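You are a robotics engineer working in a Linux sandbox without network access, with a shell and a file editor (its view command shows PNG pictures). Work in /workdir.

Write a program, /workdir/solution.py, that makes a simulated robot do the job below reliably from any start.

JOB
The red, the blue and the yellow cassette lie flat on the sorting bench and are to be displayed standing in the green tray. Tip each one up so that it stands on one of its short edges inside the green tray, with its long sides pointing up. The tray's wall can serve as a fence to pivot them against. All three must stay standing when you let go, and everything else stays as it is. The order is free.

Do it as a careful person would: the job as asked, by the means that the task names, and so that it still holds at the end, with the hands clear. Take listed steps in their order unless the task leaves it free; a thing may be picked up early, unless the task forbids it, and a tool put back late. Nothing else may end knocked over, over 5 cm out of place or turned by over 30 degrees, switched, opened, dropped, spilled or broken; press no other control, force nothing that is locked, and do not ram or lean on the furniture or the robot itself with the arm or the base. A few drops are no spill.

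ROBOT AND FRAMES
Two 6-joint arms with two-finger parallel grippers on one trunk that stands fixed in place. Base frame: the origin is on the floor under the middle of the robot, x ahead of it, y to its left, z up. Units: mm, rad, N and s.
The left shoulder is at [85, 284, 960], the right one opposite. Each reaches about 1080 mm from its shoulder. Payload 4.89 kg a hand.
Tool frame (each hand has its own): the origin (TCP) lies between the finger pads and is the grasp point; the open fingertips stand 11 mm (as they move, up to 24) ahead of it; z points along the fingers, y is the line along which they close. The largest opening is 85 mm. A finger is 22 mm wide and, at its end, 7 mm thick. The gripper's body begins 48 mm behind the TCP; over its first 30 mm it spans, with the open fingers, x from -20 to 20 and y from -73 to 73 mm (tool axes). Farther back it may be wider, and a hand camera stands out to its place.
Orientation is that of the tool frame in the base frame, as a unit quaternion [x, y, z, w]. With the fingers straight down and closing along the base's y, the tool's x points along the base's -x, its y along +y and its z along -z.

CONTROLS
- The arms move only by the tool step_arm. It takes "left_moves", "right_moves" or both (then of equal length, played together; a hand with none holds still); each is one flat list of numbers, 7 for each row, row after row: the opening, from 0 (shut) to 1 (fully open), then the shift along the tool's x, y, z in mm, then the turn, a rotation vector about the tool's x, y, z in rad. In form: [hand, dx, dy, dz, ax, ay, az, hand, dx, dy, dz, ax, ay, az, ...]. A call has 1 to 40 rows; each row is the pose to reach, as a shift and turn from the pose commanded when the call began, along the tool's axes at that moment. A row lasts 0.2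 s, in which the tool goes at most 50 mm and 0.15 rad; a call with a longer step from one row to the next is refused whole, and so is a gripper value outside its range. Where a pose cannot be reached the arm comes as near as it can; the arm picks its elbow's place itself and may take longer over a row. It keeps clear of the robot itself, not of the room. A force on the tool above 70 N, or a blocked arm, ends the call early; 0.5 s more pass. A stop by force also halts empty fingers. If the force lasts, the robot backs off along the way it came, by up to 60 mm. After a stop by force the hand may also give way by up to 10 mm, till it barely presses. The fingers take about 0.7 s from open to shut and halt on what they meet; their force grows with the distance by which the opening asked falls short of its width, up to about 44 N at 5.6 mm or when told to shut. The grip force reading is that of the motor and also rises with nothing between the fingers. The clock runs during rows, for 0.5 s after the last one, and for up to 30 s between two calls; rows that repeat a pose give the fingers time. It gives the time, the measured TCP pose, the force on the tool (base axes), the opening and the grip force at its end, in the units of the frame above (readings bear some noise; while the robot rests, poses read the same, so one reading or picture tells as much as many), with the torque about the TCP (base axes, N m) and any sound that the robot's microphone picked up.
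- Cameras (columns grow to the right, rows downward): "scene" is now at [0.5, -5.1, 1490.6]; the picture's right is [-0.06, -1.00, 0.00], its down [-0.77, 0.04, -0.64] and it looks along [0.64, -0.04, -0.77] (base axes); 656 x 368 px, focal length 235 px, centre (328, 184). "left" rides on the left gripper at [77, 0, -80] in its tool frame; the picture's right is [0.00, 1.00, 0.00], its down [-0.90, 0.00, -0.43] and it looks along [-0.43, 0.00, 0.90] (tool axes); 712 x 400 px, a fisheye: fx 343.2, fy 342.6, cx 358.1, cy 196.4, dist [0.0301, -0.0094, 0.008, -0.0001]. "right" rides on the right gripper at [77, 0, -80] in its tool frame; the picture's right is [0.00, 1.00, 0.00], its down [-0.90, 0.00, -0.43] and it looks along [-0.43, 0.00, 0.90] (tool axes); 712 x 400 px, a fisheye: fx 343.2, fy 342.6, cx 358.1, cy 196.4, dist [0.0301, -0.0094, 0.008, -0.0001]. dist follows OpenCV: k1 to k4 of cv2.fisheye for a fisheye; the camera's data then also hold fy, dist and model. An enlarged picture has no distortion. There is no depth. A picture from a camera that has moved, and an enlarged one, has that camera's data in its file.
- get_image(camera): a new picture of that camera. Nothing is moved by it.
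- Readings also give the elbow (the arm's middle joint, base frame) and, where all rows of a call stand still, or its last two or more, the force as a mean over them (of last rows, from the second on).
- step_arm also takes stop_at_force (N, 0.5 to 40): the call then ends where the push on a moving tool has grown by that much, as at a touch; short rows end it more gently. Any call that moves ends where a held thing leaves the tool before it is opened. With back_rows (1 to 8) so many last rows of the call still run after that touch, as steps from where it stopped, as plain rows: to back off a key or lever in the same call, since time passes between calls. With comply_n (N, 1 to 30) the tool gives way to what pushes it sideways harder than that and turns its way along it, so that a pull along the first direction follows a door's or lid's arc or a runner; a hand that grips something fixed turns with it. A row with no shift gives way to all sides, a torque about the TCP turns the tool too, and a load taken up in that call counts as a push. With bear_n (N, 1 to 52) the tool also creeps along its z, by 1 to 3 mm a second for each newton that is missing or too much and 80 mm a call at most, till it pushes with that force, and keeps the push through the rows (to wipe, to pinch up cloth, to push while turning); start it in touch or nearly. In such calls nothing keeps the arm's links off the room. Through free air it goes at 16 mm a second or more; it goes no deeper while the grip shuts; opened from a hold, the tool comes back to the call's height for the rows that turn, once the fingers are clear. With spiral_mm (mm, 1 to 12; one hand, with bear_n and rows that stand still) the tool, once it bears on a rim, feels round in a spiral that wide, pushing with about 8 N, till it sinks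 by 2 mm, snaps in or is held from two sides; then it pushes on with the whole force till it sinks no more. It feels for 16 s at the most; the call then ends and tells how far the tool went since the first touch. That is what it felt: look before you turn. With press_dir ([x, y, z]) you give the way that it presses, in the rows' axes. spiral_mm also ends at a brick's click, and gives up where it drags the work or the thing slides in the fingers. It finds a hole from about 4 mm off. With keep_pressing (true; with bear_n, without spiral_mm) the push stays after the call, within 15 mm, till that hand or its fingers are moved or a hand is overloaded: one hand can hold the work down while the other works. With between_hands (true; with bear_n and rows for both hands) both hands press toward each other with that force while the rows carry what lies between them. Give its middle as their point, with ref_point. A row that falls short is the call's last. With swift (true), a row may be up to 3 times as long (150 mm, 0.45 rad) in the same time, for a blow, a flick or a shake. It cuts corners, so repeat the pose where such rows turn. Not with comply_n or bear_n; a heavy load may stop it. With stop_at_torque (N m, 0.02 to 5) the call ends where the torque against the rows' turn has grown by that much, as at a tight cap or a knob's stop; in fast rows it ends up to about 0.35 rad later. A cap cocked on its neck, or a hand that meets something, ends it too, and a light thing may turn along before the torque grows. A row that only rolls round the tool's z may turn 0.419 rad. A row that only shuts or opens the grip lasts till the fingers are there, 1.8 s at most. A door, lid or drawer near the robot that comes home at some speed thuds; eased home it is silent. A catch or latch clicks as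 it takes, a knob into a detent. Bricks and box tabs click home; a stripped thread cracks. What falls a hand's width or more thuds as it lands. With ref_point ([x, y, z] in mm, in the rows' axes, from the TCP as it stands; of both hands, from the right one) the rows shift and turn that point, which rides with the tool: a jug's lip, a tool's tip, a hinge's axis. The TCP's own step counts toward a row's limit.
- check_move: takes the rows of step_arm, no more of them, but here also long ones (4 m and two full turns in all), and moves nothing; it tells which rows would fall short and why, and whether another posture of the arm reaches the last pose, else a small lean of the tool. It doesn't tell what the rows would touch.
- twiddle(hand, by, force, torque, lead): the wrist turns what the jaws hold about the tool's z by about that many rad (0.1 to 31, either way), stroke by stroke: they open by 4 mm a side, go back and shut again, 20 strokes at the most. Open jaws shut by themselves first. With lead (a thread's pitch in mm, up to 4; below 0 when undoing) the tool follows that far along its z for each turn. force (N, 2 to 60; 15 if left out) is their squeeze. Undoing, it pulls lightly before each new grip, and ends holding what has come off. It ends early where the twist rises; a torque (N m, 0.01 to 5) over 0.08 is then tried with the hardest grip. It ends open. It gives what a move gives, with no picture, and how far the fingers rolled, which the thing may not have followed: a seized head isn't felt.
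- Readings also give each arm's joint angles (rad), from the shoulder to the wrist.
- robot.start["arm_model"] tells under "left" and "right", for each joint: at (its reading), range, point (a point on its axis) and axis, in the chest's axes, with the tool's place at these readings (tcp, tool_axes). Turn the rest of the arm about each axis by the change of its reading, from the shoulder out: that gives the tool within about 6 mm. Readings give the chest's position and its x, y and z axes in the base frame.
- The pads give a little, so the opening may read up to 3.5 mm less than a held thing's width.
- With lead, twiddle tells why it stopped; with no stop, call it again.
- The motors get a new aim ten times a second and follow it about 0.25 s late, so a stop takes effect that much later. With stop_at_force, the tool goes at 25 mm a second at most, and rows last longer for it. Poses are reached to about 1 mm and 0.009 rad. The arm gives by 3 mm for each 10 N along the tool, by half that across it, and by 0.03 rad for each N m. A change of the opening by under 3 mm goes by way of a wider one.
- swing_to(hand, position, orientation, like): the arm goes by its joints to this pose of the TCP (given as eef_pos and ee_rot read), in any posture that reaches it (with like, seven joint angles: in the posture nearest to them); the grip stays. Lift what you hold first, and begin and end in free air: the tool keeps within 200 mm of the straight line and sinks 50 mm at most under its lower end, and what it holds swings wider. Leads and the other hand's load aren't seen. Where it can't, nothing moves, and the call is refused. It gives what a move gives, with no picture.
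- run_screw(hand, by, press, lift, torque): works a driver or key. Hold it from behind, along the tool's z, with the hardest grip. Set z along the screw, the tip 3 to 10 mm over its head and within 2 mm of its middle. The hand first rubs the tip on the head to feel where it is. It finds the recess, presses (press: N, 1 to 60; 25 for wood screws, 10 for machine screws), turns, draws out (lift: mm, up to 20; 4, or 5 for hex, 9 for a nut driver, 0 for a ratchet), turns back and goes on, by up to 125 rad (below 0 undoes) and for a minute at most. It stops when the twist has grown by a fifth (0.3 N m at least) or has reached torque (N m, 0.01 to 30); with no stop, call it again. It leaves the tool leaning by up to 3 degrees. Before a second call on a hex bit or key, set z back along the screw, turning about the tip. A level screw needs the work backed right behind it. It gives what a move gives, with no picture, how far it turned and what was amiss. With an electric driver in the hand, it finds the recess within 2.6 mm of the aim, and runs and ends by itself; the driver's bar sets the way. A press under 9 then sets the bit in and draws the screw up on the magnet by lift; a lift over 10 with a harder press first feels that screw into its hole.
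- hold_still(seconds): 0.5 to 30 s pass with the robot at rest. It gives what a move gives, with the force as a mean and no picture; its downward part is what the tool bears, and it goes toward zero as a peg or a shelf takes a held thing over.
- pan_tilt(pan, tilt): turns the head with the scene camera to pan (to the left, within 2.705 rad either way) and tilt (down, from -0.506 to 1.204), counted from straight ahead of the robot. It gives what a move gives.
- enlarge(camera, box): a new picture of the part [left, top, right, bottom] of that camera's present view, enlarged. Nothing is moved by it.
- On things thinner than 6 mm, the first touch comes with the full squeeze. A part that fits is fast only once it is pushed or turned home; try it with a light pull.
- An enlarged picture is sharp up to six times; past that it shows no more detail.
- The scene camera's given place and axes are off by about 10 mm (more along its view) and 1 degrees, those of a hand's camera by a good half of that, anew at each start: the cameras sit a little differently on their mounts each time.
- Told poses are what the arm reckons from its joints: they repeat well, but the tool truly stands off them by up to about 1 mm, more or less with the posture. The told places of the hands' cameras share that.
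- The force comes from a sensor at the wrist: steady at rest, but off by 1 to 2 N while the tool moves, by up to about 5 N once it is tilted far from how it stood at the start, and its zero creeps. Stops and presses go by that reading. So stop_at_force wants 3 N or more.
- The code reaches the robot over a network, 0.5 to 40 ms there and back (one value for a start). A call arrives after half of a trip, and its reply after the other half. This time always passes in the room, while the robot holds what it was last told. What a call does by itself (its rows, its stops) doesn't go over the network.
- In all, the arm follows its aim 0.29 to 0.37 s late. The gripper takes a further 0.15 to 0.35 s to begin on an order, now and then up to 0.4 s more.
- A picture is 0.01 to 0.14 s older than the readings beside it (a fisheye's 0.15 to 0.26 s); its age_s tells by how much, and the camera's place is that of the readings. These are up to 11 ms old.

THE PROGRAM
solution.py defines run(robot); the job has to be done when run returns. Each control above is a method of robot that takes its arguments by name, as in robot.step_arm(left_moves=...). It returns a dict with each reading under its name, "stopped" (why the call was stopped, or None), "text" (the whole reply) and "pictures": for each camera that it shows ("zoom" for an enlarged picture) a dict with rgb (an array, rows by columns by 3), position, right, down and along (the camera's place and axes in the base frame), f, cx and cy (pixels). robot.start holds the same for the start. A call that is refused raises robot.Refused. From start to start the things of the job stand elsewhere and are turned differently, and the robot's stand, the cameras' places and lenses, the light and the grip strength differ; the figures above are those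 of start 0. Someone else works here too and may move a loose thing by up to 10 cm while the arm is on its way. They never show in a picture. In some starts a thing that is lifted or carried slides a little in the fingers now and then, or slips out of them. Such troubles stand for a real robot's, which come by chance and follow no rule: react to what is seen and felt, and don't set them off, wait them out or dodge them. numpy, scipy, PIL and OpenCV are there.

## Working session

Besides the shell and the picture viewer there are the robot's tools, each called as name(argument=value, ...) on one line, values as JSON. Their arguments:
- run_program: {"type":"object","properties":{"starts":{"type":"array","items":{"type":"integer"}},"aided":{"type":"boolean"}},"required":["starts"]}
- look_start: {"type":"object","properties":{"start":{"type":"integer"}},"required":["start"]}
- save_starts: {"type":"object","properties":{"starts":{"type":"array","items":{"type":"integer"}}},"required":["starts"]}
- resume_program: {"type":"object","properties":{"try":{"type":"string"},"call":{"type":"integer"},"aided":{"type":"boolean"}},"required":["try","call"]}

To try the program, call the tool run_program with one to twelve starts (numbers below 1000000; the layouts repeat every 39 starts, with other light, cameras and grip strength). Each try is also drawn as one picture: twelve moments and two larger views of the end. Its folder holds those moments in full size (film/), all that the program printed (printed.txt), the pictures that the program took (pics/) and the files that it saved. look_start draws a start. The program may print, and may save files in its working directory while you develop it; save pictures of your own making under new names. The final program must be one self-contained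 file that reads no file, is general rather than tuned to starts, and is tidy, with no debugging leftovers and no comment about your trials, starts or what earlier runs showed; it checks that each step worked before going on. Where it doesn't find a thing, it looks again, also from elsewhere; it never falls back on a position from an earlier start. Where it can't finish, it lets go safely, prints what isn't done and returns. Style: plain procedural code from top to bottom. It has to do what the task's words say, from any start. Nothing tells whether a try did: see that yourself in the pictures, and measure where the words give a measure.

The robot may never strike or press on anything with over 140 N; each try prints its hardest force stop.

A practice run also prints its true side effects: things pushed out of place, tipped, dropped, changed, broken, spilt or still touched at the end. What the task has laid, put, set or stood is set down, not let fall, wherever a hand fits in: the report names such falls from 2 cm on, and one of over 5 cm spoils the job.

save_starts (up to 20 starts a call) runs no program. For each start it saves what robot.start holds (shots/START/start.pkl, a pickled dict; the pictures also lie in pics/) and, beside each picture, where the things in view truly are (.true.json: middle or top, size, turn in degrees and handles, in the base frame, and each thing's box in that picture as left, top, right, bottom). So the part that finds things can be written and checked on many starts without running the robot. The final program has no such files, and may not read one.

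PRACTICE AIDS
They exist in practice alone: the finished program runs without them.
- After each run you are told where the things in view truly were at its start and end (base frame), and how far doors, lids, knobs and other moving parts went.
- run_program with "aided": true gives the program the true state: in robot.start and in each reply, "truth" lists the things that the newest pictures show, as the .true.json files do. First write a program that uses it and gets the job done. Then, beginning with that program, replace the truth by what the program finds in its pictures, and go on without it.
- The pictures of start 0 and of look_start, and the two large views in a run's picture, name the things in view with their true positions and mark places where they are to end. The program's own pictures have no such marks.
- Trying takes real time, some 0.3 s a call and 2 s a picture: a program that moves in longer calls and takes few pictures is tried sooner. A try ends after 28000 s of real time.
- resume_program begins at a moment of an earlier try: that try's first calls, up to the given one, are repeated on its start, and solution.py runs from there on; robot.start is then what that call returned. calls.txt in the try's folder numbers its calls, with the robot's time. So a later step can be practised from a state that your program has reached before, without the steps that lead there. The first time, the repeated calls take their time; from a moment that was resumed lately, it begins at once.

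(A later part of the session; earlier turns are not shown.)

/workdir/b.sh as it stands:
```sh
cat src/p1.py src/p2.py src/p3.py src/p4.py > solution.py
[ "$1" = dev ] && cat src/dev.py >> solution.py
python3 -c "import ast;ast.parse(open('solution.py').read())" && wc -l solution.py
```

View /workdir/runs/026_start6214/film.png

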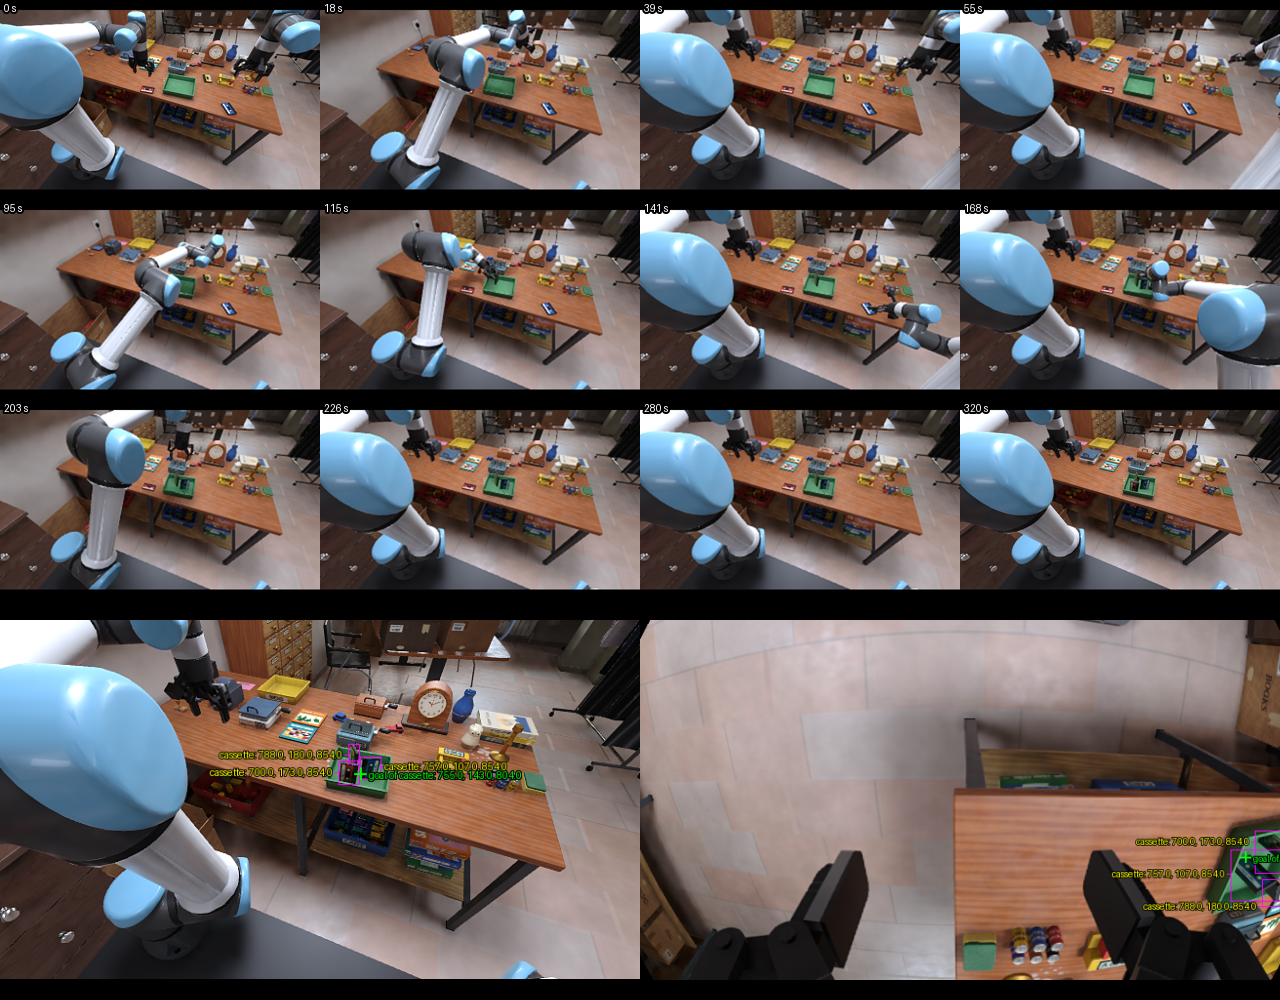

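run_program(starts=[45,50,54,55,56,57])

```text
start 45: the program ran to its end; ended at 238 s after 201 calls; force stops 0; side effects: none; picture: runs/027_start45/film.png
truly, at the start (base frame, mm): cassette middle [724.0, 457.0, 806.0], turned -152.0 degrees; sell tray top [694.0, -38.0, 804.0], turned 2.0 degrees; cassette middle [749.0, -438.0, 806.0], turned 3.0 degrees; cassette middle [994.0, -39.0, 806.0], turned 84.0 degrees; tray middle [694.0, -38.0, 825.0], turned 2.0 degrees
truly, at the end (base frame, mm): cassette middle [637.0, -2.0, 854.0], turned 154.0 degrees; sell tray top [694.0, -38.0, 804.0], turned 2.0 degrees; cassette middle [694.0, -73.0, 854.0], turned -26.0 degrees; cassette middle [744.0, 1.0, 854.0], turned -26.0 degrees
truly, parts that move: disc cleaner lid turns from 0 (shut) to 100 (open) degrees: -0 at the start, -0 to -0 on the way, -0 at the end; disc cleaner crank turns from 0 (shut) to 360 (open) degrees: 0 at the start, 0 to 0 on the way, 0 at the end; hinged disc case lid turns from 0 (shut) to 120 (open) degrees: -0 at the start, -0 to -0 on the way, -0 at the end; cassette rewinder lid turns from 0 (shut) to 100 (open) degrees: -0 at the start, -0 to -0 on the way, -0 at the end; cassette rewinder crank turns from 0 (shut) to 360 (open) degrees: 0 at the start, 0 to 0 on the way, 0 at the end; mantel clock winding key turns from 0 (shut) to 360 (open) degrees: 0 at the start, 0 to 0 on the way, 0 at the end; music box lid turns from 0 (shut) to 100 (open) degrees: -0 at the start, -0 to -0 on the way, -0 at the end; music box crank turns from 0 (shut) to 360 (open) degrees: 0 at the start, 0 to 0 on the way, 0 at the end

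start 50: the program ran to its end; ended at 202 s after 181 calls; force stops 0; side effects: none; picture: runs/027_start50/film.png
truly, at the start (base frame, mm): cassette middle [761.0, 560.0, 806.0], turned 124.0 degrees; sell tray top [695.0, 249.0, 804.0], turned 81.0 degrees; cassette middle [811.0, -164.0, 806.0], turned 170.0 degrees; cassette middle [893.0, -45.0, 806.0], turned 119.0 degrees
truly, at the end (base frame, mm): cassette middle [648.0, 291.0, 854.0], turned 146.0 degrees; sell tray top [695.0, 249.0, 804.0], turned 81.0 degrees; cassette middle [688.0, 213.0, 854.0], turned -61.0 degrees; cassette middle [755.0, 276.0, 854.0], turned -61.0 degrees
truly, parts that move: hinged disc case lid turns from 0 (shut) to 120 (open) degrees: -0 at the start, -0 to -0 on the way, -0 at the end; disc cleaner crank turns from 0 (shut) to 360 (open) degrees: 0 at the start, 0 to 0 on the way, 0 at the end; disc cleaner lid turns from 0 (shut) to 100 (open) degrees: -0 at the start, -0 to -0 on the way, -0 at the end; cassette rewinder lid turns from 0 (shut) to 100 (open) degrees: -0 at the start, -0 to -0 on the way, -0 at the end; cassette rewinder crank turns from 0 (shut) to 360 (open) degrees: 0 at the start, 0 to 0 on the way, 0 at the end; battery tester contact slider slides from 0 (shut) to 13 (open) mm: 0 at the start, 0 to 0 on the way, 0 at the end; mantel clock winding key turns from 0 (shut) to 360 (open) degrees: 0 at the start, 0 to 0 on the way, 0 at the end; music box crank turns from 0 (shut) to 360 (open) degrees: 0 at the start, 0 to 0 on the way, 0 at the end

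start 54: the program ran to its end; ended at 200 s after 179 calls; force stops 0; side effects: none; picture: runs/027_start54/film.png
truly, at the start (base frame, mm): cassette middle [778.0, 410.0, 806.0], turned -159.0 degrees; sell tray top [758.0, 133.0, 804.0], turned 172.0 degrees; cassette middle [744.0, -89.0, 806.0], turned 118.0 degrees; cassette middle [956.0, 37.0, 806.0], turned 11.0 degrees; tray middle [758.0, 133.0, 825.0], turned 172.0 degrees; hinged disc case lid middle [934.0, 480.0, 809.0], turned to -0.0 degrees (shut 0.0, open 120.0); cassette rewinder lid middle [977.0, 220.0, 879.0], turned to -0.0 degrees (shut 0.0, open 100.0); hinged disc case middle [935.0, 480.0, 804.0], turned -90.0 degrees; cassette rewinder middle [980.0, 220.0, 837.0], turned -90.0 degrees; disc cleaner crank middle [1003.0, 590.0, 855.0], turned to 0.0 degrees (shut 0.0, open 360.0)
truly, at the end (base frame, mm): cassette middle [753.0, 96.0, 854.0], turned 85.0 degrees; sell tray top [758.0, 133.0, 804.0], turned 172.0 degrees; cassette middle [705.0, 157.0, 854.0], turned 174.0 degrees; cassette middle [816.0, 161.0, 854.0], turned -95.0 degrees
truly, parts that move: hinged disc case lid turns from 0 (shut) to 120 (open) degrees: -0 at the start, -0 to -0 on the way, -0 at the end; cassette rewinder lid turns from 0 (shut) to 100 (open) degrees: -0 at the start, -0 to -0 on the way, -0 at the end; disc cleaner crank turns from 0 (shut) to 360 (open) degrees: 0 at the start, 0 to 0 on the way, 0 at the end; disc cleaner lid turns from 0 (shut) to 100 (open) degrees: -0 at the start, -0 to -0 on the way, -0 at the end; cassette rewinder crank turns from 0 (shut) to 360 (open) degrees: 0 at the start, 0 to 0 on the way, 0 at the end; battery tester contact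 slider slides from 0 (shut) to 13 (open) mm: 0 at the start, 0 to 0 on the way, 0 at the end; mantel clock winding key turns from 0 (shut) to 360 (open) degrees: 0 at the start, 0 to 0 on the way, 0 at the end; music box crank turns from 0 (shut) to 360 (open) degrees: 0 at the start, 0 to 0 on the way, 0 at the end

start 55: the program ran to its end; ended at 318 s after 292 calls; force stops 0; side effects: none; picture: runs/027_start55/film.png
truly, at the start (base frame, mm): cassette middle [700.0, 318.0, 806.0], turned -95.0 degrees; sell tray top [755.0, 79.0, 804.0], turned -1.0 degrees; cassette middle [795.0, -287.0, 806.0], turned 117.0 degrees; cassette middle [924.0, -103.0, 806.0], turned 105.0 degrees; tray middle [755.0, 79.0, 825.0], turned -1.0 degrees; hinged disc case lid middle [934.0, 380.0, 809.0], turned to -0.0 degrees (shut 0.0, open 120.0); hinged disc case middle [935.0, 380.0, 804.0], turned -90.0 degrees; cassette rewinder lid middle [977.0, 120.0, 879.0], turned to -0.0 degrees (shut 0.0, open 100.0)
truly, at the end (base frame, mm): cassette middle [698.0, 116.0, 854.0], turned -177.0 degrees; sell tray top [755.0, 79.0, 804.0], turned 0.0 degrees; cassette middle [754.0, 42.0, 854.0], turned -83.0 degrees; cassette middle [807.0, 113.0, 854.0], turned -83.0 degrees
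truly, parts that move: hinged disc case lid turns from 0 (shut) to 120 (open) degrees: -0 at the start, -0 to -0 on the way, -0 at the end; cassette rewinder lid turns from 0 (shut) to 100 (open) degrees: -0 at the start, -0 to -0 on the way, -0 at the end; disc cleaner lid turns from 0 (shut) to 100 (open) degrees: -0 at the start, -0 to -0 on the way, -0 at the end; disc cleaner crank turns from 0 (shut) to 360 (open) degrees: 0 at the start, 0 to 0 on the way, 0 at the end; cassette rewinder crank turns from 0 (shut) to 360 (open) degrees: 0 at the start, 0 to 0 on the way, 0 at the end; mantel clock winding key turns from 0 (shut) to 360 (open) degrees: 0 at the start, 0 to 0 on the way, 0 at the end; music box lid turns from 0 (shut) to 100 (open) degrees: -0 at the start, -0 to -0 on the way, -0 at the end; music box crank turns from 0 (shut) to 360 (open) degrees: 0 at the start, 0 to 0 on the way, 0 at the end

start 56: the program ran to its end; ended at 433 s after 391 calls; force stops 0; side effects: none; picture: runs/027_start56/film.png
truly, at the start (base frame, mm): cassette middle [780.0, 323.0, 806.0], turned 55.0 degrees; sell tray top [714.0, 84.0, 804.0], turned -25.0 degrees; cassette middle [757.0, -274.0, 806.0], turned -101.0 degrees; cassette middle [1038.0, -153.0, 806.0], turned 77.0 degrees; tray middle [714.0, 84.0, 825.0], turned -25.0 degrees; battery tester contact slider middle [937.0, -325.0, 837.0], slid to 0.0 (shut 0.0, open 13.0); battery middle [900.0, -440.0, 825.0], turned -33.0 degrees; battery tester middle [960.0, -290.0, 825.0], turned -90.0 degrees; battery middle [900.0, -476.0, 825.0], turned -56.0 degrees; battery middle [940.0, -440.0, 825.0], turned -71.0 degrees; battery middle [900.0, -512.0, 825.0], turned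 -47.0 degrees; battery middle [940.0, -476.0, 825.0], turned -59.0 degrees; battery middle [940.0, -512.0, 825.0], turned -23.0 degrees
truly, at the end (base frame, mm): cassette middle [700.0, 49.0, 854.0], turned 87.0 degrees; sell tray top [714.0, 84.0, 804.0], turned -25.0 degrees; cassette middle [678.0, 138.0, 854.0], turned 87.0 degrees; cassette middle [775.0, 93.0, 854.0], turned -93.0 degrees
truly, parts that move: battery tester contact slider slides from 0 (shut) to 13 (open) mm: 0 at the start, 0 to 0 on the way, 0 at the end; disc cleaner lid turns from 0 (shut) to 100 (open) degrees: -0 at the start, -0 to -0 on the way, -0 at the end; disc cleaner crank turns from 0 (shut) to 360 (open) degrees: 0 at the start, 0 to 0 on the way, 0 at the end; hinged disc case lid turns from 0 (shut) to 120 (open) degrees: -0 at the start, -0 to -0 on the way, -0 at the end; cassette rewinder lid turns from 0 (shut) to 100 (open) degrees: -0 at the start, -0 to -0 on the way, -0 at the end; cassette rewinder crank turns from 0 (shut) to 360 (open) degrees: 0 at the start, 0 to 0 on the way, 0 at the end; mantel clock winding key turns from 0 (shut) to 360 (open) degrees: 0 at the start, 0 to 0 on the way, 0 at the end; music box lid turns from 0 (shut) to 100 (open) degrees: -0 at the start, -0 to -0 on the way, -0 at the end

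start 57: the program ran to its end; ended at 228 s after 193 calls; force stops 0; side effects: none; picture: runs/027_start57/film.png
truly, at the start (base frame, mm): cassette middle [840.0, 259.0, 806.0], turned 99.0 degrees; sell tray top [757.0, 37.0, 804.0], turned -1.0 degrees; cassette middle [741.0, -229.0, 806.0], turned 152.0 degrees; cassette middle [978.0, -6.0, 806.0], turned 7.0 degrees; tray middle [757.0, 37.0, 825.0], turned -1.0 degrees; battery tester contact slider middle [987.0, -275.0, 837.0], slid to 0.0 (shut 0.0, open 13.0); battery middle [950.0, -390.0, 825.0], turned -33.0 degrees; battery middle [950.0, -426.0, 825.0], turned -56.0 degrees; battery tester middle [1010.0, -240.0, 825.0], turned -90.0 degrees
truly, at the end (base frame, mm): cassette middle [758.0, 1.0, 854.0], turned 107.0 degrees; sell tray top [757.0, 37.0, 804.0], turned -1.0 degrees; cassette middle [703.0, 74.0, 854.0], turned -73.0 degrees; cassette middle [811.0, 71.0, 854.0], turned -73.0 degrees
truly, parts that move: battery tester contact slider slides from 0 (shut) to 13 (open) mm: 0 at the start, 0 to 0 on the way, 0 at the end; hinged disc case lid turns from 0 (shut) to 120 (open) degrees: -0 at the start, -0 to -0 on the way, -0 at the end; disc cleaner lid turns from 0 (shut) to 100 (open) degrees: -0 at the start, -0 to -0 on the way, -0 at the end; disc cleaner crank turns from 0 (shut) to 360 (open) degrees: 0 at the start, 0 to 0 on the way, 0 at the end; cassette rewinder lid turns from 0 (shut) to 100 (open) degrees: -0 at the start, -0 to -0 on the way, -0 at the end; cassette rewinder crank turns from 0 (shut) to 360 (open) degrees: 0 at the start, 0 to 0 on the way, 0 at the end; mantel clock winding key turns from 0 (shut) to 360 (open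) degrees: 0 at the start, 0 to 0 on the way, 0 at the end; mantel clock second hand turns from 0 (shut) to 360 (open) degrees: 0 at the start, 0 to 0 on the way, 0 at the end
```

```bash
cd /workdir; ls runs/027_start56; head -c 600 runs/027_start56/calls.txt; echo; for r in runs/027_*; do echo $r $(grep -c "left the tool" $r/calls.txt) $(wc -c < $r/printed.txt); done; grep -n -i "left the\|thud" runs/027_start5[56]/calls.txt | cut -c1-250
```

```text
calls.txt
film
film.png
pics
printed.txt
solution.py
1 0.1 s check_move
2 2.9 s step_arm
3 2.9 s check_move
4 5.8 s step_arm
5 5.9 s get_image
6 6.0 s check_move
7 7.5 s step_arm
8 7.6 s get_image
9 7.7 s check_move
10 9.2 s step_arm
11 9.2 s get_image
12 9.3 s check_move
13 10.9 s step_arm
14 10.9 s get_image
15 11.0 s check_move
16 12.6 s step_arm
17 12.6 s get_image
18 12.7 s check_move
19 14.2 s step_arm
20 14.3 s get_image
21 14.4 s check_move
22 19.5 s step_arm
23 19.6 s get_image
24 19.7 s check_move
25 21.2 s step_arm
26 21.3 s get_image
27 21.4 s check_move
28 22.9 s step_arm
29 22.9 s get_image
30 23.0 s check_move
31 24.6 s step_arm
3
runs/027_start45 0 0
runs/027_start50 0 0
runs/027_start54 0 0
runs/027_start55 0 0
runs/027_start56 0 0
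runs/027_start57 0 0
```

run_program(starts=[58,59,60,61,62,63])

```text
start 58: the program ran to its end; ended at 237 s after 203 calls; force stops 0; side effects: none; picture: runs/028_start58/film.png
truly, at the start (base frame, mm): cassette middle [816.0, 286.0, 806.0], turned 105.0 degrees; sell tray top [737.0, 58.0, 804.0], turned 97.0 degrees; cassette middle [737.0, -342.0, 806.0], turned 96.0 degrees; cassette middle [1018.0, -5.0, 806.0], turned -163.0 degrees; tray middle [737.0, 58.0, 825.0], turned 97.0 degrees; cassette rewinder lid middle [1027.0, 170.0, 879.0], turned to -0.0 degrees (shut 0.0, open 100.0)
truly, at the end (base frame, mm): cassette middle [739.0, 24.0, 854.0], turned 161.0 degrees; sell tray top [737.0, 58.0, 804.0], turned 97.0 degrees; cassette middle [678.0, 89.0, 854.0], turned 4.0 degrees; cassette middle [785.0, 101.0, 854.0], turned 161.0 degrees
truly, parts that move: cassette rewinder lid turns from 0 (shut) to 100 (open) degrees: -0 at the start, -0 to -0 on the way, -0 at the end; hinged disc case lid turns from 0 (shut) to 120 (open) degrees: -0 at the start, -0 to -0 on the way, -0 at the end; disc cleaner lid turns from 0 (shut) to 100 (open) degrees: -0 at the start, -0 to -0 on the way, -0 at the end; disc cleaner crank turns from 0 (shut) to 360 (open) degrees: 0 at the start, 0 to 0 on the way, 0 at the end; cassette rewinder crank turns from 0 (shut) to 360 (open) degrees: 0 at the start, 0 to 0 on the way, 0 at the end; battery tester contact slider slides from 0 (shut) to 13 (open) mm: 0 at the start, 0 to 0 on the way, 0 at the end; mantel clock second hand turns from 0 (shut) to 360 (open) degrees: 0 at the start, 0 to 0 on the way, 0 at the end; mantel clock winding key turns from 0 (shut) to 360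 (open) degrees: 0 at the start, 0 to 0 on the way, 0 at the end

start 59: the program ran to its end; ended at 253 s after 209 calls; force stops 0; side effects: none; picture: runs/028_start59/film.png
truly, at the start (base frame, mm): cassette middle [683.0, 364.0, 806.0], turned -140.0 degrees; sell tray top [767.0, -34.0, 804.0], turned 85.0 degrees; cassette middle [697.0, -260.0, 806.0], turned -179.0 degrees; cassette middle [1097.0, -201.0, 806.0], turned -75.0 degrees; battery middle [900.0, -440.0, 825.0], turned -33.0 degrees; battery middle [900.0, -476.0, 825.0], turned -56.0 degrees; battery tester contact slider middle [937.0, -325.0, 837.0], slid to 0.0 (shut 0.0, open 13.0); tray middle [767.0, -34.0, 825.0], turned 85.0 degrees; battery middle [900.0, -512.0, 825.0], turned -47.0 degrees; battery middle [940.0, -440.0, 825.0], turned -71.0 degrees; battery middle [940.0, -476.0, 825.0], turned -59.0 degrees; battery tester middle [960.0, -290.0, 825.0], turned -90.0 degrees
truly, at the end (base frame, mm): cassette middle [714.0, 6.0, 854.0], turned 94.0 degrees; sell tray top [767.0, -34.0, 804.0], turned 85.0 degrees; cassette middle [763.0, -70.0, 854.0], turned -86.0 degrees; cassette middle [822.0, -2.0, 854.0], turned -86.0 degrees
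truly, parts that move: battery tester contact slider slides from 0 (shut) to 13 (open) mm: 0 at the start, 0 to 0 on the way, 0 at the end; disc cleaner lid turns from 0 (shut) to 100 (open) degrees: -0 at the start, -0 to -0 on the way, -0 at the end; disc cleaner crank turns from 0 (shut) to 360 (open) degrees: 0 at the start, 0 to 0 on the way, 0 at the end; hinged disc case lid turns from 0 (shut) to 120 (open) degrees: -0 at the start, -0 to -0 on the way, -0 at the end; cassette rewinder lid turns from 0 (shut) to 100 (open) degrees: -0 at the start, -0 to -0 on the way, -0 at the end; cassette rewinder crank turns from 0 (shut) to 360 (open) degrees: 0 at the start, 0 to 0 on the way, 0 at the end; music box lid turns from 0 (shut) to 100 (open) degrees: -0 at the start, -0 to -0 on the way, -0 at the end; music box crank turns from 0 (shut) to 360 (open) degrees: 0 at the start, 0 to 0 on the way, 0 at the end

start 60: the program ran to its end; ended at 371 s after 317 calls; force stops 0; side effects: none; picture: runs/028_start60/film.png
truly, at the start (base frame, mm): cassette middle [934.0, 289.0, 806.0], turned 111.0 degrees; sell tray top [715.0, 204.0, 804.0], turned -82.0 degrees; cassette middle [561.0, -20.0, 806.0], turned 9.0 degrees; cassette middle [877.0, -162.0, 806.0], turned -148.0 degrees; battery middle [601.0, -233.0, 825.0], turned -116.0 degrees; battery middle [573.0, -205.0, 825.0], turned -78.0 degrees; battery middle [576.0, -259.0, 825.0], turned -104.0 degrees; battery middle [547.0, -230.0, 825.0], turned -101.0 degrees; battery middle [550.0, -284.0, 825.0], turned -68.0 degrees; battery tester contact slider middle [680.0, -150.0, 837.0], slid to 0.0 (shut 0.0, open 13.0); battery middle [522.0, -256.0, 825.0], turned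 -92.0 degrees; candlestick middle [679.0, -382.0, 877.0], turned -135.0 degrees; battery tester middle [721.0, -141.0, 825.0], turned -135.0 degrees; sponge middle [502.0, -346.0, 816.0]; china owl middle [792.0, -311.0, 854.0], turned -135.0 degrees; tray middle [715.0, 204.0, 825.0], turned -82.0 degrees
truly, at the end (base frame, mm): cassette middle [764.0, 247.0, 854.0], turned 34.0 degrees; sell tray top [715.0, 205.0, 804.0], turned -82.0 degrees; cassette middle [657.0, 214.0, 854.0], turned -156.0 degrees; cassette middle [719.0, 168.0, 854.0], turned -146.0 degrees; sponge middle [502.0, -346.0, 816.0]; candlestick middle [679.0, -382.0, 877.0], turned -135.0 degrees; battery middle [550.0, -284.0, 825.0], turned -68.0 degrees; battery middle [522.0, -256.0, 825.0], turned -92.0 degrees; book middle [795.0, -509.0, 866.0], turned -42.0 degrees; battery middle [576.0, -259.0, 825.0], turned -104.0 degrees; book middle [790.0, -513.0, 842.0], turned -47.0 degrees; battery middle [547.0, -230.0, 825.0], turned -101.0 degrees; battery middle [601.0, -233.0, 825.0], turned -116.0 degrees; book middle [796.0, -511.0, 815.0], turned -45.0 degrees; battery middle [573.0, -205.0, 825.0], turned -78.0 degrees
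truly, parts that move: battery tester contact slider slides from 0 (shut) to 13 (open) mm: 0 at the start, 0 to 0 on the way, 0 at the end; cassette rewinder lid turns from 0 (shut) to 100 (open) degrees: -0 at the start, -0 to -0 on the way, -0 at the end; cassette rewinder crank turns from 0 (shut) to 360 (open) degrees: 0 at the start, 0 to 0 on the way, 0 at the end; mantel clock winding key turns from 0 (shut) to 360 (open) degrees: 0 at the start, 0 to 0 on the way, 0 at the end; music box lid turns from 0 (shut) to 100 (open) degrees: -0 at the start, -0 to -0 on the way, -0 at the end; music box crank turns from 0 (shut) to 360 (open) degrees: 0 at the start, 0 to 0 on the way, 0 at the end; mantel clock second hand turns from 0 (shut) to 360 (open) degrees: 0 at the start, 0 to 0 on the way, 0 at the end; hinged disc case lid turns from 0 (shut) to 120 (open) degrees: -0 at the start, -0 to -0 on the way, -0 at the end

start 61: the program ran to its end; ended at 320 s after 286 calls; force stops 0; side effects: none; picture: runs/028_start61/film.png
truly, at the start (base frame, mm): cassette middle [803.0, 240.0, 806.0], turned -4.0 degrees; sell tray top [752.0, 11.0, 804.0], turned -94.0 degrees; cassette middle [784.0, -247.0, 806.0], turned 111.0 degrees; cassette middle [1055.0, -107.0, 806.0], turned -20.0 degrees; tray middle [752.0, 11.0, 825.0], turned -94.0 degrees; cassette rewinder lid middle [977.0, 170.0, 879.0], turned to -0.0 degrees (shut 0.0, open 100.0); hinged disc case lid middle [934.0, 430.0, 809.0], turned to -0.0 degrees (shut 0.0, open 120.0); hinged disc case middle [935.0, 430.0, 804.0], turned -90.0 degrees; cassette rewinder middle [980.0, 170.0, 837.0], turned -90.0 degrees; battery middle [900.0, -390.0, 825.0], turned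 -33.0 degrees; battery tester contact slider middle [937.0, -275.0, 837.0], slid to 0.0 (shut 0.0, open 13.0); battery middle [900.0, -426.0, 825.0], turned -56.0 degrees; battery middle [900.0, -462.0, 825.0], turned -47.0 degrees; battery middle [940.0, -390.0, 825.0], turned -71.0 degrees; cassette rewinder crank middle [1003.0, 65.0, 862.0], turned to 0.0 degrees (shut 0.0, open 360.0); battery tester middle [960.0, -240.0, 825.0], turned -90.0 degrees
truly, at the end (base frame, mm): cassette middle [757.0, 64.0, 854.0], turned 90.0 degrees; sell tray top [752.0, 11.0, 804.0], turned -94.0 degrees; cassette middle [696.0, 32.0, 854.0], turned -143.0 degrees; cassette middle [805.0, 43.0, 854.0], turned -90.0 degrees
truly, parts that move: cassette rewinder lid turns from 0 (shut) to 100 (open) degrees: -0 at the start, -0 to -0 on the way, -0 at the end; hinged disc case lid turns from 0 (shut) to 120 (open) degrees: -0 at the start, -0 to -0 on the way, -0 at the end; battery tester contact slider slides from 0 (shut) to 13 (open) mm: 0 at the start, 0 to 0 on the way, 0 at the end; cassette rewinder crank turns from 0 (shut) to 360 (open) degrees: 0 at the start, 0 to 0 on the way, 0 at the end; disc cleaner crank turns from 0 (shut) to 360 (open) degrees: 0 at the start, 0 to 0 on the way, 0 at the end; disc cleaner lid turns from 0 (shut) to 100 (open) degrees: -0 at the start, -0 to -0 on the way, -0 at the end; mantel clock winding key turns from 0 (shut) to 360 (open) degrees: 0 at the start, 0 to 0 on the way, 0 at the end; music box lid turns from 0 (shut) to 100 (open) degrees: -0 at the start, -0 to -0 on the way, -0 at the end

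start 62: the program ran to its end; ended at 703 s after 657 calls; force stops 0; side effects: none; picture: runs/028_start62/film.png
truly, at the start (base frame, mm): cassette middle [773.0, 397.0, 806.0], turned 62.0 degrees; sell tray top [748.0, 11.0, 804.0], turned 7.0 degrees; cassette middle [669.0, -239.0, 806.0], turned 139.0 degrees; cassette middle [965.0, 11.0, 806.0], turned -48.0 degrees; tray middle [748.0, 11.0, 825.0], turned 7.0 degrees
truly, at the end (base frame, mm): cassette middle [798.0, 54.0, 854.0], turned 116.0 degrees; sell tray top [748.0, 11.0, 804.0], turned 7.0 degrees; cassette middle [752.0, -25.0, 854.0], turned 116.0 degrees; cassette middle [674.0, 40.0, 854.0], turned 3.0 degrees
truly, parts that move: hinged disc case lid turns from 0 (shut) to 120 (open) degrees: -0 at the start, -0 to -0 on the way, -0 at the end; disc cleaner crank turns from 0 (shut) to 360 (open) degrees: 0 at the start, 0 to 0 on the way, 0 at the end; disc cleaner lid turns from 0 (shut) to 100 (open) degrees: -0 at the start, -0 to -0 on the way, -0 at the end; cassette rewinder lid turns from 0 (shut) to 100 (open) degrees: -0 at the start, -0 to -0 on the way, -0 at the end; cassette rewinder crank turns from 0 (shut) to 360 (open) degrees: 0 at the start, 0 to 0 on the way, 0 at the end; mantel clock winding key turns from 0 (shut) to 360 (open) degrees: 0 at the start, 0 to 0 on the way, 0 at the end; battery tester contact slider slides from 0 (shut) to 13 (open) mm: 0 at the start, 0 to 0 on the way, 0 at the end; music box lid turns from 0 (shut) to 100 (open) degrees: -0 at the start, -0 to -0 on the way, -0 at the end

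start 63: the program ran to its end; ended at 237 s after 207 calls; force stops 0; side effects: none; picture: runs/028_start63/film.png
truly, at the start (base frame, mm): cassette middle [696.0, 355.0, 806.0], turned -163.0 degrees; sell tray top [785.0, 13.0, 804.0], turned 13.0 degrees; cassette middle [822.0, -289.0, 806.0], turned 173.0 degrees; cassette middle [998.0, -20.0, 806.0], turned 126.0 degrees; tray middle [785.0, 13.0, 825.0], turned 13.0 degrees
truly, at the end (base frame, mm): cassette middle [724.0, 38.0, 854.0], turned 9.0 degrees; sell tray top [785.0, 13.0, 804.0], turned 13.0 degrees; cassette middle [796.0, -20.0, 854.0], turned 100.0 degrees; cassette middle [829.0, 62.0, 854.0], turned 100.0 degrees
truly, parts that move: hinged disc case lid turns from 0 (shut) to 120 (open) degrees: -0 at the start, -0 to -0 on the way, -0 at the end; disc cleaner lid turns from 0 (shut) to 100 (open) degrees: -0 at the start, -0 to -0 on the way, -0 at the end; disc cleaner crank turns from 0 (shut) to 360 (open) degrees: 0 at the start, 0 to 0 on the way, 0 at the end; cassette rewinder lid turns from 0 (shut) to 100 (open) degrees: -0 at the start, -0 to -0 on the way, -0 at the end; cassette rewinder crank turns from 0 (shut) to 360 (open) degrees: 0 at the start, 0 to 0 on the way, 0 at the end; battery tester contact slider slides from 0 (shut) to 13 (open) mm: 0 at the start, 0 to 0 on the way, 0 at the end; mantel clock second hand turns from 0 (shut) to 360 (open) degrees: 0 at the start, 0 to 0 on the way, 0 at the end; mantel clock winding key turns from 0 (shut) to 360 (open) degrees: 0 at the start, 0 to 0 on the way, 0 at the end
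```

```bash
cd /workdir; ls runs/028_start62/pics | head -5; ls runs/028_start62/film | head -3; python3 - <<'E'
import glob,json,re,numpy as np
for d in sorted(glob.glob('runs/02[78]_start*')):
    calls=[l.split() for l in open(d+'/calls.txt')]
    s=''.join({'check_move':'c','step_arm':'S','get_image':'i'}[c[3]] for c in calls)
    # a grip is a step_arm with no check_move before it
    grips=[m.start()+1 for m in re.finditer(r'[Si]S',s)]
    print(d,len(open(d+'/printed.txt').read()),'pics',s.count('i'),[(g+1,calls[g][1],s[g+1:g+9]) for g in grips if s[g+1]=='i'])
E
```

```text
000_left.json
000_left.png
000_right.json
000_right.png
000_scene.json
00_0s.png
01_24s.png
02_55s.png
runs/027_start45 0 pics 49 [(122, '131.2', 'icScSicS'), (149, '173.9', 'icScSicS'), (178, '213.8', 'icScSicS')]
runs/027_start50 0 pics 45 [(100, '100.8', 'icScSicS'), (129, '142.2', 'icScSicS'), (158, '181.5', 'icScSicS')]
runs/027_start54 0 pics 45 [(100, '101.0', 'icScSicS'), (129, '139.1', 'icScSicS'), (158, '178.1', 'icSicScS')]
runs/027_start55 0 pics 75 [(100, '103.2', 'icScScSi'), (213, '226.7', 'icScSicS'), (240, '259.3', 'icScSicS'), (269, '296.3', 'icScSicS')]
runs/027_start56 0 pics 103 [(110, '122.2', 'icScScSc'), (211, '229.0', 'icScScSc'), (312, '332.9', 'icSicScS'), (339, '369.2', 'icScSicS'), (368, '408.3', 'icScSicS')]
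runs/027_start57 0 pics 47 [(100, '105.7', 'icScSicS'), (143, '165.6', 'icScSicS'), (172, '204.6', 'icSicScS')]
runs/028_start58 0 pics 49 [(124, '139.3', 'icScSicS'), (151, '175.6', 'icScSicS'), (180, '213.2', 'icScSicS')]
runs/028_start59 0 pics 49 [(132, '155.9', 'icScSicS'), (159, '191.8', 'icSicScS'), (186, '228.7', 'icScSicS')]
runs/028_start60 0 pics 78 [(100, '102.4', 'icScSicS'), (160, '193.1', 'icScScSi'), (267, '302.1', 'icSicScS'), (294, '344.9', 'icScSicS')]
runs/028_start61 0 pics 75 [(98, '106.7', 'icScScSc'), (201, '212.3', 'icScSicS'), (230, '253.5', 'icSicSic'), (260, '291.6', 'icScSicS')]
runs/028_start62 0 pics 169 [(114, '122.9', 'icScScSc'), (245, '263.4', 'icScScSc'), (348, '371.3', 'icScScSc'), (453, '477.2', 'icScSicS'), (482, '516.5', 'icScSicS'), (525, '570.1', 'icScScSc'), (631, '676.3', 'icScSicS')]
runs/028_start63 0 pics 49 [(114, '120.5', 'icScSicS'), (157, '179.1', 'icScSicS'), (186, '216.4', 'icSicScS')]
```

View /workdir/runs/028_start62/film.png

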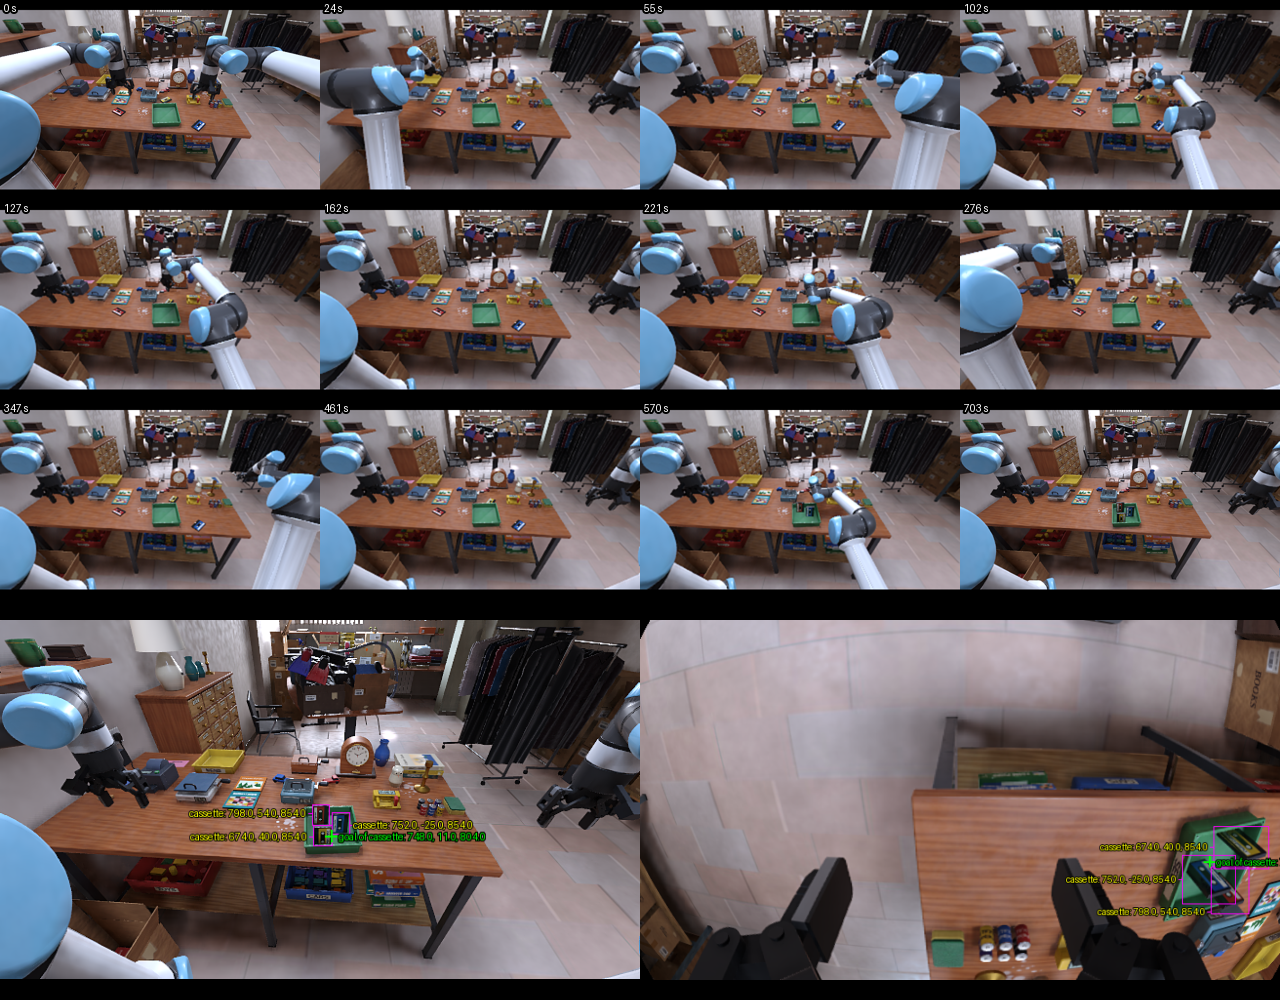

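```bash
cd /workdir && cp solution.py final_b.py && python3 - <<'E'
import glob,json,re,numpy as np,cv2
ims=[]
for d,gs in (('runs/027_start55',[100]),('runs/027_start56',[110,211,312]),('runs/028_start60',[160]),('runs/028_start61',[98]),('runs/028_start62',[114,245,348,525,631])):
    calls=[l.split() for l in open(d+'/calls.txt')]
    for g in gs:
        print(d,g,[(c[1],c[3][0]) for c in calls[g-1:g+6]])
E
ls runs/028_start62/pics | sed -n 60,70p; sh b.sh dev
```

```text
runs/027_start55 100 [('103.2', 's'), ('103.2', 'g'), ('103.8', 'c'), ('106.1', 's'), ('106.2', 'c'), ('107.6', 's'), ('107.7', 'c')]
runs/027_start56 110 [('122.2', 's'), ('122.2', 'g'), ('122.7', 'c'), ('125.9', 's'), ('126.0', 'c'), ('127.5', 's'), ('127.6', 'c')]
runs/027_start56 211 [('229.0', 's'), ('229.0', 'g'), ('229.3', 'c'), ('231.9', 's'), ('231.9', 'c'), ('233.4', 's'), ('233.5', 'c')]
runs/027_start56 312 [('332.9', 's'), ('332.9', 'g'), ('333.2', 'c'), ('338.4', 's'), ('338.4', 'g'), ('338.6', 'c'), ('340.3', 's')]
runs/028_start60 160 [('193.1', 's'), ('193.2', 'g'), ('193.7', 'c'), ('196.5', 's'), ('196.5', 'c'), ('198.0', 's'), ('198.0', 'c')]
runs/028_start61 98 [('106.7', 's'), ('106.7', 'g'), ('107.2', 'c'), ('109.0', 's'), ('109.0', 'c'), ('110.5', 's'), ('110.6', 'c')]
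runs/028_start62 114 [('122.9', 's'), ('122.9', 'g'), ('123.3', 'c'), ('125.8', 's'), ('125.8', 'c'), ('127.2', 's'), ('127.2', 'c')]
runs/028_start62 245 [('263.4', 's'), ('263.4', 'g'), ('263.9', 'c'), ('266.1', 's'), ('266.1', 'c'), ('267.5', 's'), ('267.5', 'c')]
runs/028_start62 348 [('371.3', 's'), ('371.3', 'g'), ('371.6', 'c'), ('373.6', 's'), ('373.6', 'c'), ('375.1', 's'), ('375.1', 'c')]
runs/028_start62 525 [('570.1', 's'), ('570.1', 'g'), ('570.5', 'c'), ('572.3', 's'), ('572.4', 'c'), ('573.8', 's'), ('573.8', 'c')]
runs/028_start62 631 [('676.3', 's'), ('676.3', 'g'), ('676.8', 'c'), ('682.2', 's'), ('682.3', 'c'), ('686.1', 's'), ('686.1', 'g')]
099_right.png
114_right.json
114_right.png
122_right.json
122_right.png
131_right.json
131_right.png
142_left.json
142_left.png
145_left.json
145_left.png
1596 solution.py
```

run_program(starts=[62,56,61,55], aided=true)

```text
start 62: the program ran to its end; ended at 248 s after 201 calls; force stops 0; side effects: none; picture: runs/029_start62/film.png
truly, at the start (base frame, mm): cassette middle [773.0, 397.0, 806.0], turned 62.0 degrees; sell tray top [748.0, 11.0, 804.0], turned 7.0 degrees; cassette middle [669.0, -239.0, 806.0], turned 139.0 degrees; cassette middle [965.0, 11.0, 806.0], turned -48.0 degrees; tray middle [748.0, 11.0, 825.0], turned 7.0 degrees
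truly, at the end (base frame, mm): cassette middle [749.0, -25.0, 854.0], turned 104.0 degrees; sell tray top [748.0, 11.0, 804.0], turned 7.0 degrees; cassette middle [690.0, 40.0, 854.0], turned 104.0 degrees; cassette middle [796.0, 51.0, 854.0], turned -76.0 degrees
truly, parts that move: hinged disc case lid turns from 0 (shut) to 120 (open) degrees: -0 at the start, -0 to -0 on the way, -0 at the end; disc cleaner crank turns from 0 (shut) to 360 (open) degrees: 0 at the start, 0 to 0 on the way, 0 at the end; disc cleaner lid turns from 0 (shut) to 100 (open) degrees: -0 at the start, -0 to -0 on the way, -0 at the end; cassette rewinder lid turns from 0 (shut) to 100 (open) degrees: -0 at the start, -0 to -0 on the way, -0 at the end; cassette rewinder crank turns from 0 (shut) to 360 (open) degrees: 0 at the start, 0 to 0 on the way, 0 at the end; mantel clock winding key turns from 0 (shut) to 360 (open) degrees: 0 at the start, 0 to 0 on the way, 0 at the end; battery tester contact slider slides from 0 (shut) to 13 (open) mm: 0 at the start, 0 to 0 on the way, 0 at the end; music box lid turns from 0 (shut) to 100 (open) degrees: -0 at the start, -0 to -0 on the way, -0 at the end
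survey3 DROP slide-y (1.46,1mm,2deg) pick-y set NOPICK-r NOPICK-r (1.22,2mm,0deg) pick-r set (1.55,1mm,1deg) pick-b noheld set

start 56: the program ran to its end; ended at 234 s after 191 calls; force stops 0; side effects: none; picture: runs/029_start56/film.png
truly, at the start (base frame, mm): cassette middle [780.0, 323.0, 806.0], turned 55.0 degrees; sell tray top [714.0, 84.0, 804.0], turned -25.0 degrees; cassette middle [757.0, -274.0, 806.0], turned -101.0 degrees; cassette middle [1038.0, -153.0, 806.0], turned 77.0 degrees; tray middle [714.0, 84.0, 825.0], turned -25.0 degrees; battery tester contact slider middle [937.0, -325.0, 837.0], slid to 0.0 (shut 0.0, open 13.0); battery middle [900.0, -440.0, 825.0], turned -33.0 degrees; battery tester middle [960.0, -290.0, 825.0], turned -90.0 degrees; battery middle [900.0, -476.0, 825.0], turned -56.0 degrees; battery middle [940.0, -440.0, 825.0], turned -71.0 degrees; battery middle [900.0, -512.0, 825.0], turned -47.0 degrees; battery middle [940.0, -476.0, 825.0], turned -59.0 degrees; battery middle [940.0, -512.0, 825.0], turned -23.0 degrees
truly, at the end (base frame, mm): cassette middle [700.0, 49.0, 854.0], turned 87.0 degrees; sell tray top [714.0, 84.0, 804.0], turned -25.0 degrees; cassette middle [678.0, 138.0, 854.0], turned 87.0 degrees; cassette middle [776.0, 92.0, 854.0], turned -93.0 degrees
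truly, parts that move: battery tester contact slider slides from 0 (shut) to 13 (open) mm: 0 at the start, 0 to 0 on the way, 0 at the end; disc cleaner lid turns from 0 (shut) to 100 (open) degrees: -0 at the start, -0 to -0 on the way, -0 at the end; disc cleaner crank turns from 0 (shut) to 360 (open) degrees: 0 at the start, 0 to 0 on the way, 0 at the end; hinged disc case lid turns from 0 (shut) to 120 (open) degrees: -0 at the start, -0 to -0 on the way, -0 at the end; cassette rewinder lid turns from 0 (shut) to 100 (open) degrees: -0 at the start, -0 to -0 on the way, -0 at the end; cassette rewinder crank turns from 0 (shut) to 360 (open) degrees: 0 at the start, 0 to 0 on the way, 0 at the end; mantel clock winding key turns from 0 (shut) to 360 (open) degrees: 0 at the start, 0 to 0 on the way, 0 at the end; music box lid turns from 0 (shut) to 100 (open) degrees: -0 at the start, -0 to -0 on the way, -0 at the end
survey3 slide-y (1.12,2mm,1deg) pick-y set (1.30,1mm,0deg) pick-r set (1.26,2mm,1deg) pick-b noheld set

start 61: the program ran to its end; ended at 358 s after 303 calls; force stops 0; side effects: none; picture: runs/029_start61/film.png
truly, at the start (base frame, mm): cassette middle [803.0, 240.0, 806.0], turned -4.0 degrees; sell tray top [752.0, 11.0, 804.0], turned -94.0 degrees; cassette middle [784.0, -247.0, 806.0], turned 111.0 degrees; cassette middle [1055.0, -107.0, 806.0], turned -20.0 degrees; tray middle [752.0, 11.0, 825.0], turned -94.0 degrees; cassette rewinder lid middle [977.0, 170.0, 879.0], turned to -0.0 degrees (shut 0.0, open 100.0); hinged disc case lid middle [934.0, 430.0, 809.0], turned to -0.0 degrees (shut 0.0, open 120.0); hinged disc case middle [935.0, 430.0, 804.0], turned -90.0 degrees; cassette rewinder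 middle [980.0, 170.0, 837.0], turned -90.0 degrees; battery middle [900.0, -390.0, 825.0], turned -33.0 degrees; battery tester contact slider middle [937.0, -275.0, 837.0], slid to 0.0 (shut 0.0, open 13.0); battery middle [900.0, -426.0, 825.0], turned -56.0 degrees; battery middle [900.0, -462.0, 825.0], turned -47.0 degrees; battery middle [940.0, -390.0, 825.0], turned -71.0 degrees; cassette rewinder crank middle [1003.0, 65.0, 862.0], turned to 0.0 degrees (shut 0.0, open 360.0); battery tester middle [960.0, -240.0, 825.0], turned -90.0 degrees
truly, at the end (base frame, mm): cassette middle [756.0, 64.0, 854.0], turned 91.0 degrees; sell tray top [752.0, 11.0, 804.0], turned -94.0 degrees; cassette middle [696.0, 32.0, 854.0], turned -152.0 degrees; cassette middle [805.0, 43.0, 854.0], turned -90.0 degrees
truly, parts that move: cassette rewinder lid turns from 0 (shut) to 100 (open) degrees: -0 at the start, -0 to -0 on the way, -0 at the end; hinged disc case lid turns from 0 (shut) to 120 (open) degrees: -0 at the start, -0 to -0 on the way, -0 at the end; battery tester contact slider slides from 0 (shut) to 13 (open) mm: 0 at the start, 0 to 0 on the way, 0 at the end; cassette rewinder crank turns from 0 (shut) to 360 (open) degrees: 0 at the start, 0 to 0 on the way, 0 at the end; disc cleaner crank turns from 0 (shut) to 360 (open) degrees: 0 at the start, 0 to 0 on the way, 0 at the end; disc cleaner lid turns from 0 (shut) to 100 (open) degrees: -0 at the start, -0 to -0 on the way, -0 at the end; mantel clock winding key turns from 0 (shut) to 360 (open) degrees: 0 at the start, 0 to 0 on the way, 0 at the end; music box lid turns from 0 (shut) to 100 (open) degrees: -0 at the start, -0 to -0 on the way, -0 at the end
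survey3 (1.56,1mm,1deg) pick-y DROP resting5 survey3 (1.61,1mm,2deg) pick-y set (1.29,1mm,2deg) pick-r noheld set (1.28,1mm,1deg) pick-b noheld set

start 55: the program ran to its end; ended at 324 s after 285 calls; force stops 0; side effects: none; picture: runs/029_start55/film.png
truly, at the start (base frame, mm): cassette middle [700.0, 318.0, 806.0], turned -95.0 degrees; sell tray top [755.0, 79.0, 804.0], turned -1.0 degrees; cassette middle [795.0, -287.0, 806.0], turned 117.0 degrees; cassette middle [924.0, -103.0, 806.0], turned 105.0 degrees; tray middle [755.0, 79.0, 825.0], turned -1.0 degrees; hinged disc case lid middle [934.0, 380.0, 809.0], turned to -0.0 degrees (shut 0.0, open 120.0); hinged disc case middle [935.0, 380.0, 804.0], turned -90.0 degrees; cassette rewinder lid middle [977.0, 120.0, 879.0], turned to -0.0 degrees (shut 0.0, open 100.0)
truly, at the end (base frame, mm): cassette middle [698.0, 115.0, 854.0], turned -7.0 degrees; sell tray top [755.0, 79.0, 804.0], turned -1.0 degrees; cassette middle [753.0, 42.0, 854.0], turned -82.0 degrees; cassette middle [809.0, 113.0, 854.0], turned 98.0 degrees
truly, parts that move: hinged disc case lid turns from 0 (shut) to 120 (open) degrees: -0 at the start, -0 to -0 on the way, -0 at the end; cassette rewinder lid turns from 0 (shut) to 100 (open) degrees: -0 at the start, -0 to -0 on the way, -0 at the end; disc cleaner lid turns from 0 (shut) to 100 (open) degrees: -0 at the start, -0 to -0 on the way, -0 at the end; disc cleaner crank turns from 0 (shut) to 360 (open) degrees: 0 at the start, 0 to 0 on the way, 0 at the end; cassette rewinder crank turns from 0 (shut) to 360 (open) degrees: 0 at the start, 0 to 0 on the way, 0 at the end; mantel clock winding key turns from 0 (shut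) to 360 (open) degrees: 0 at the start, 0 to 0 on the way, 0 at the end; music box lid turns from 0 (shut) to 100 (open) degrees: -0 at the start, -0 to -0 on the way, -0 at the end; music box crank turns from 0 (shut) to 360 (open) degrees: 0 at the start, 0 to 0 on the way, 0 at the end
survey3 (1.29,3mm,2deg) pick-y DROP survey3 (1.19,2mm,1deg) pick-y set (1.34,3mm,1deg) pick-b set (1.10,3mm,1deg) pick-r noheld set
```

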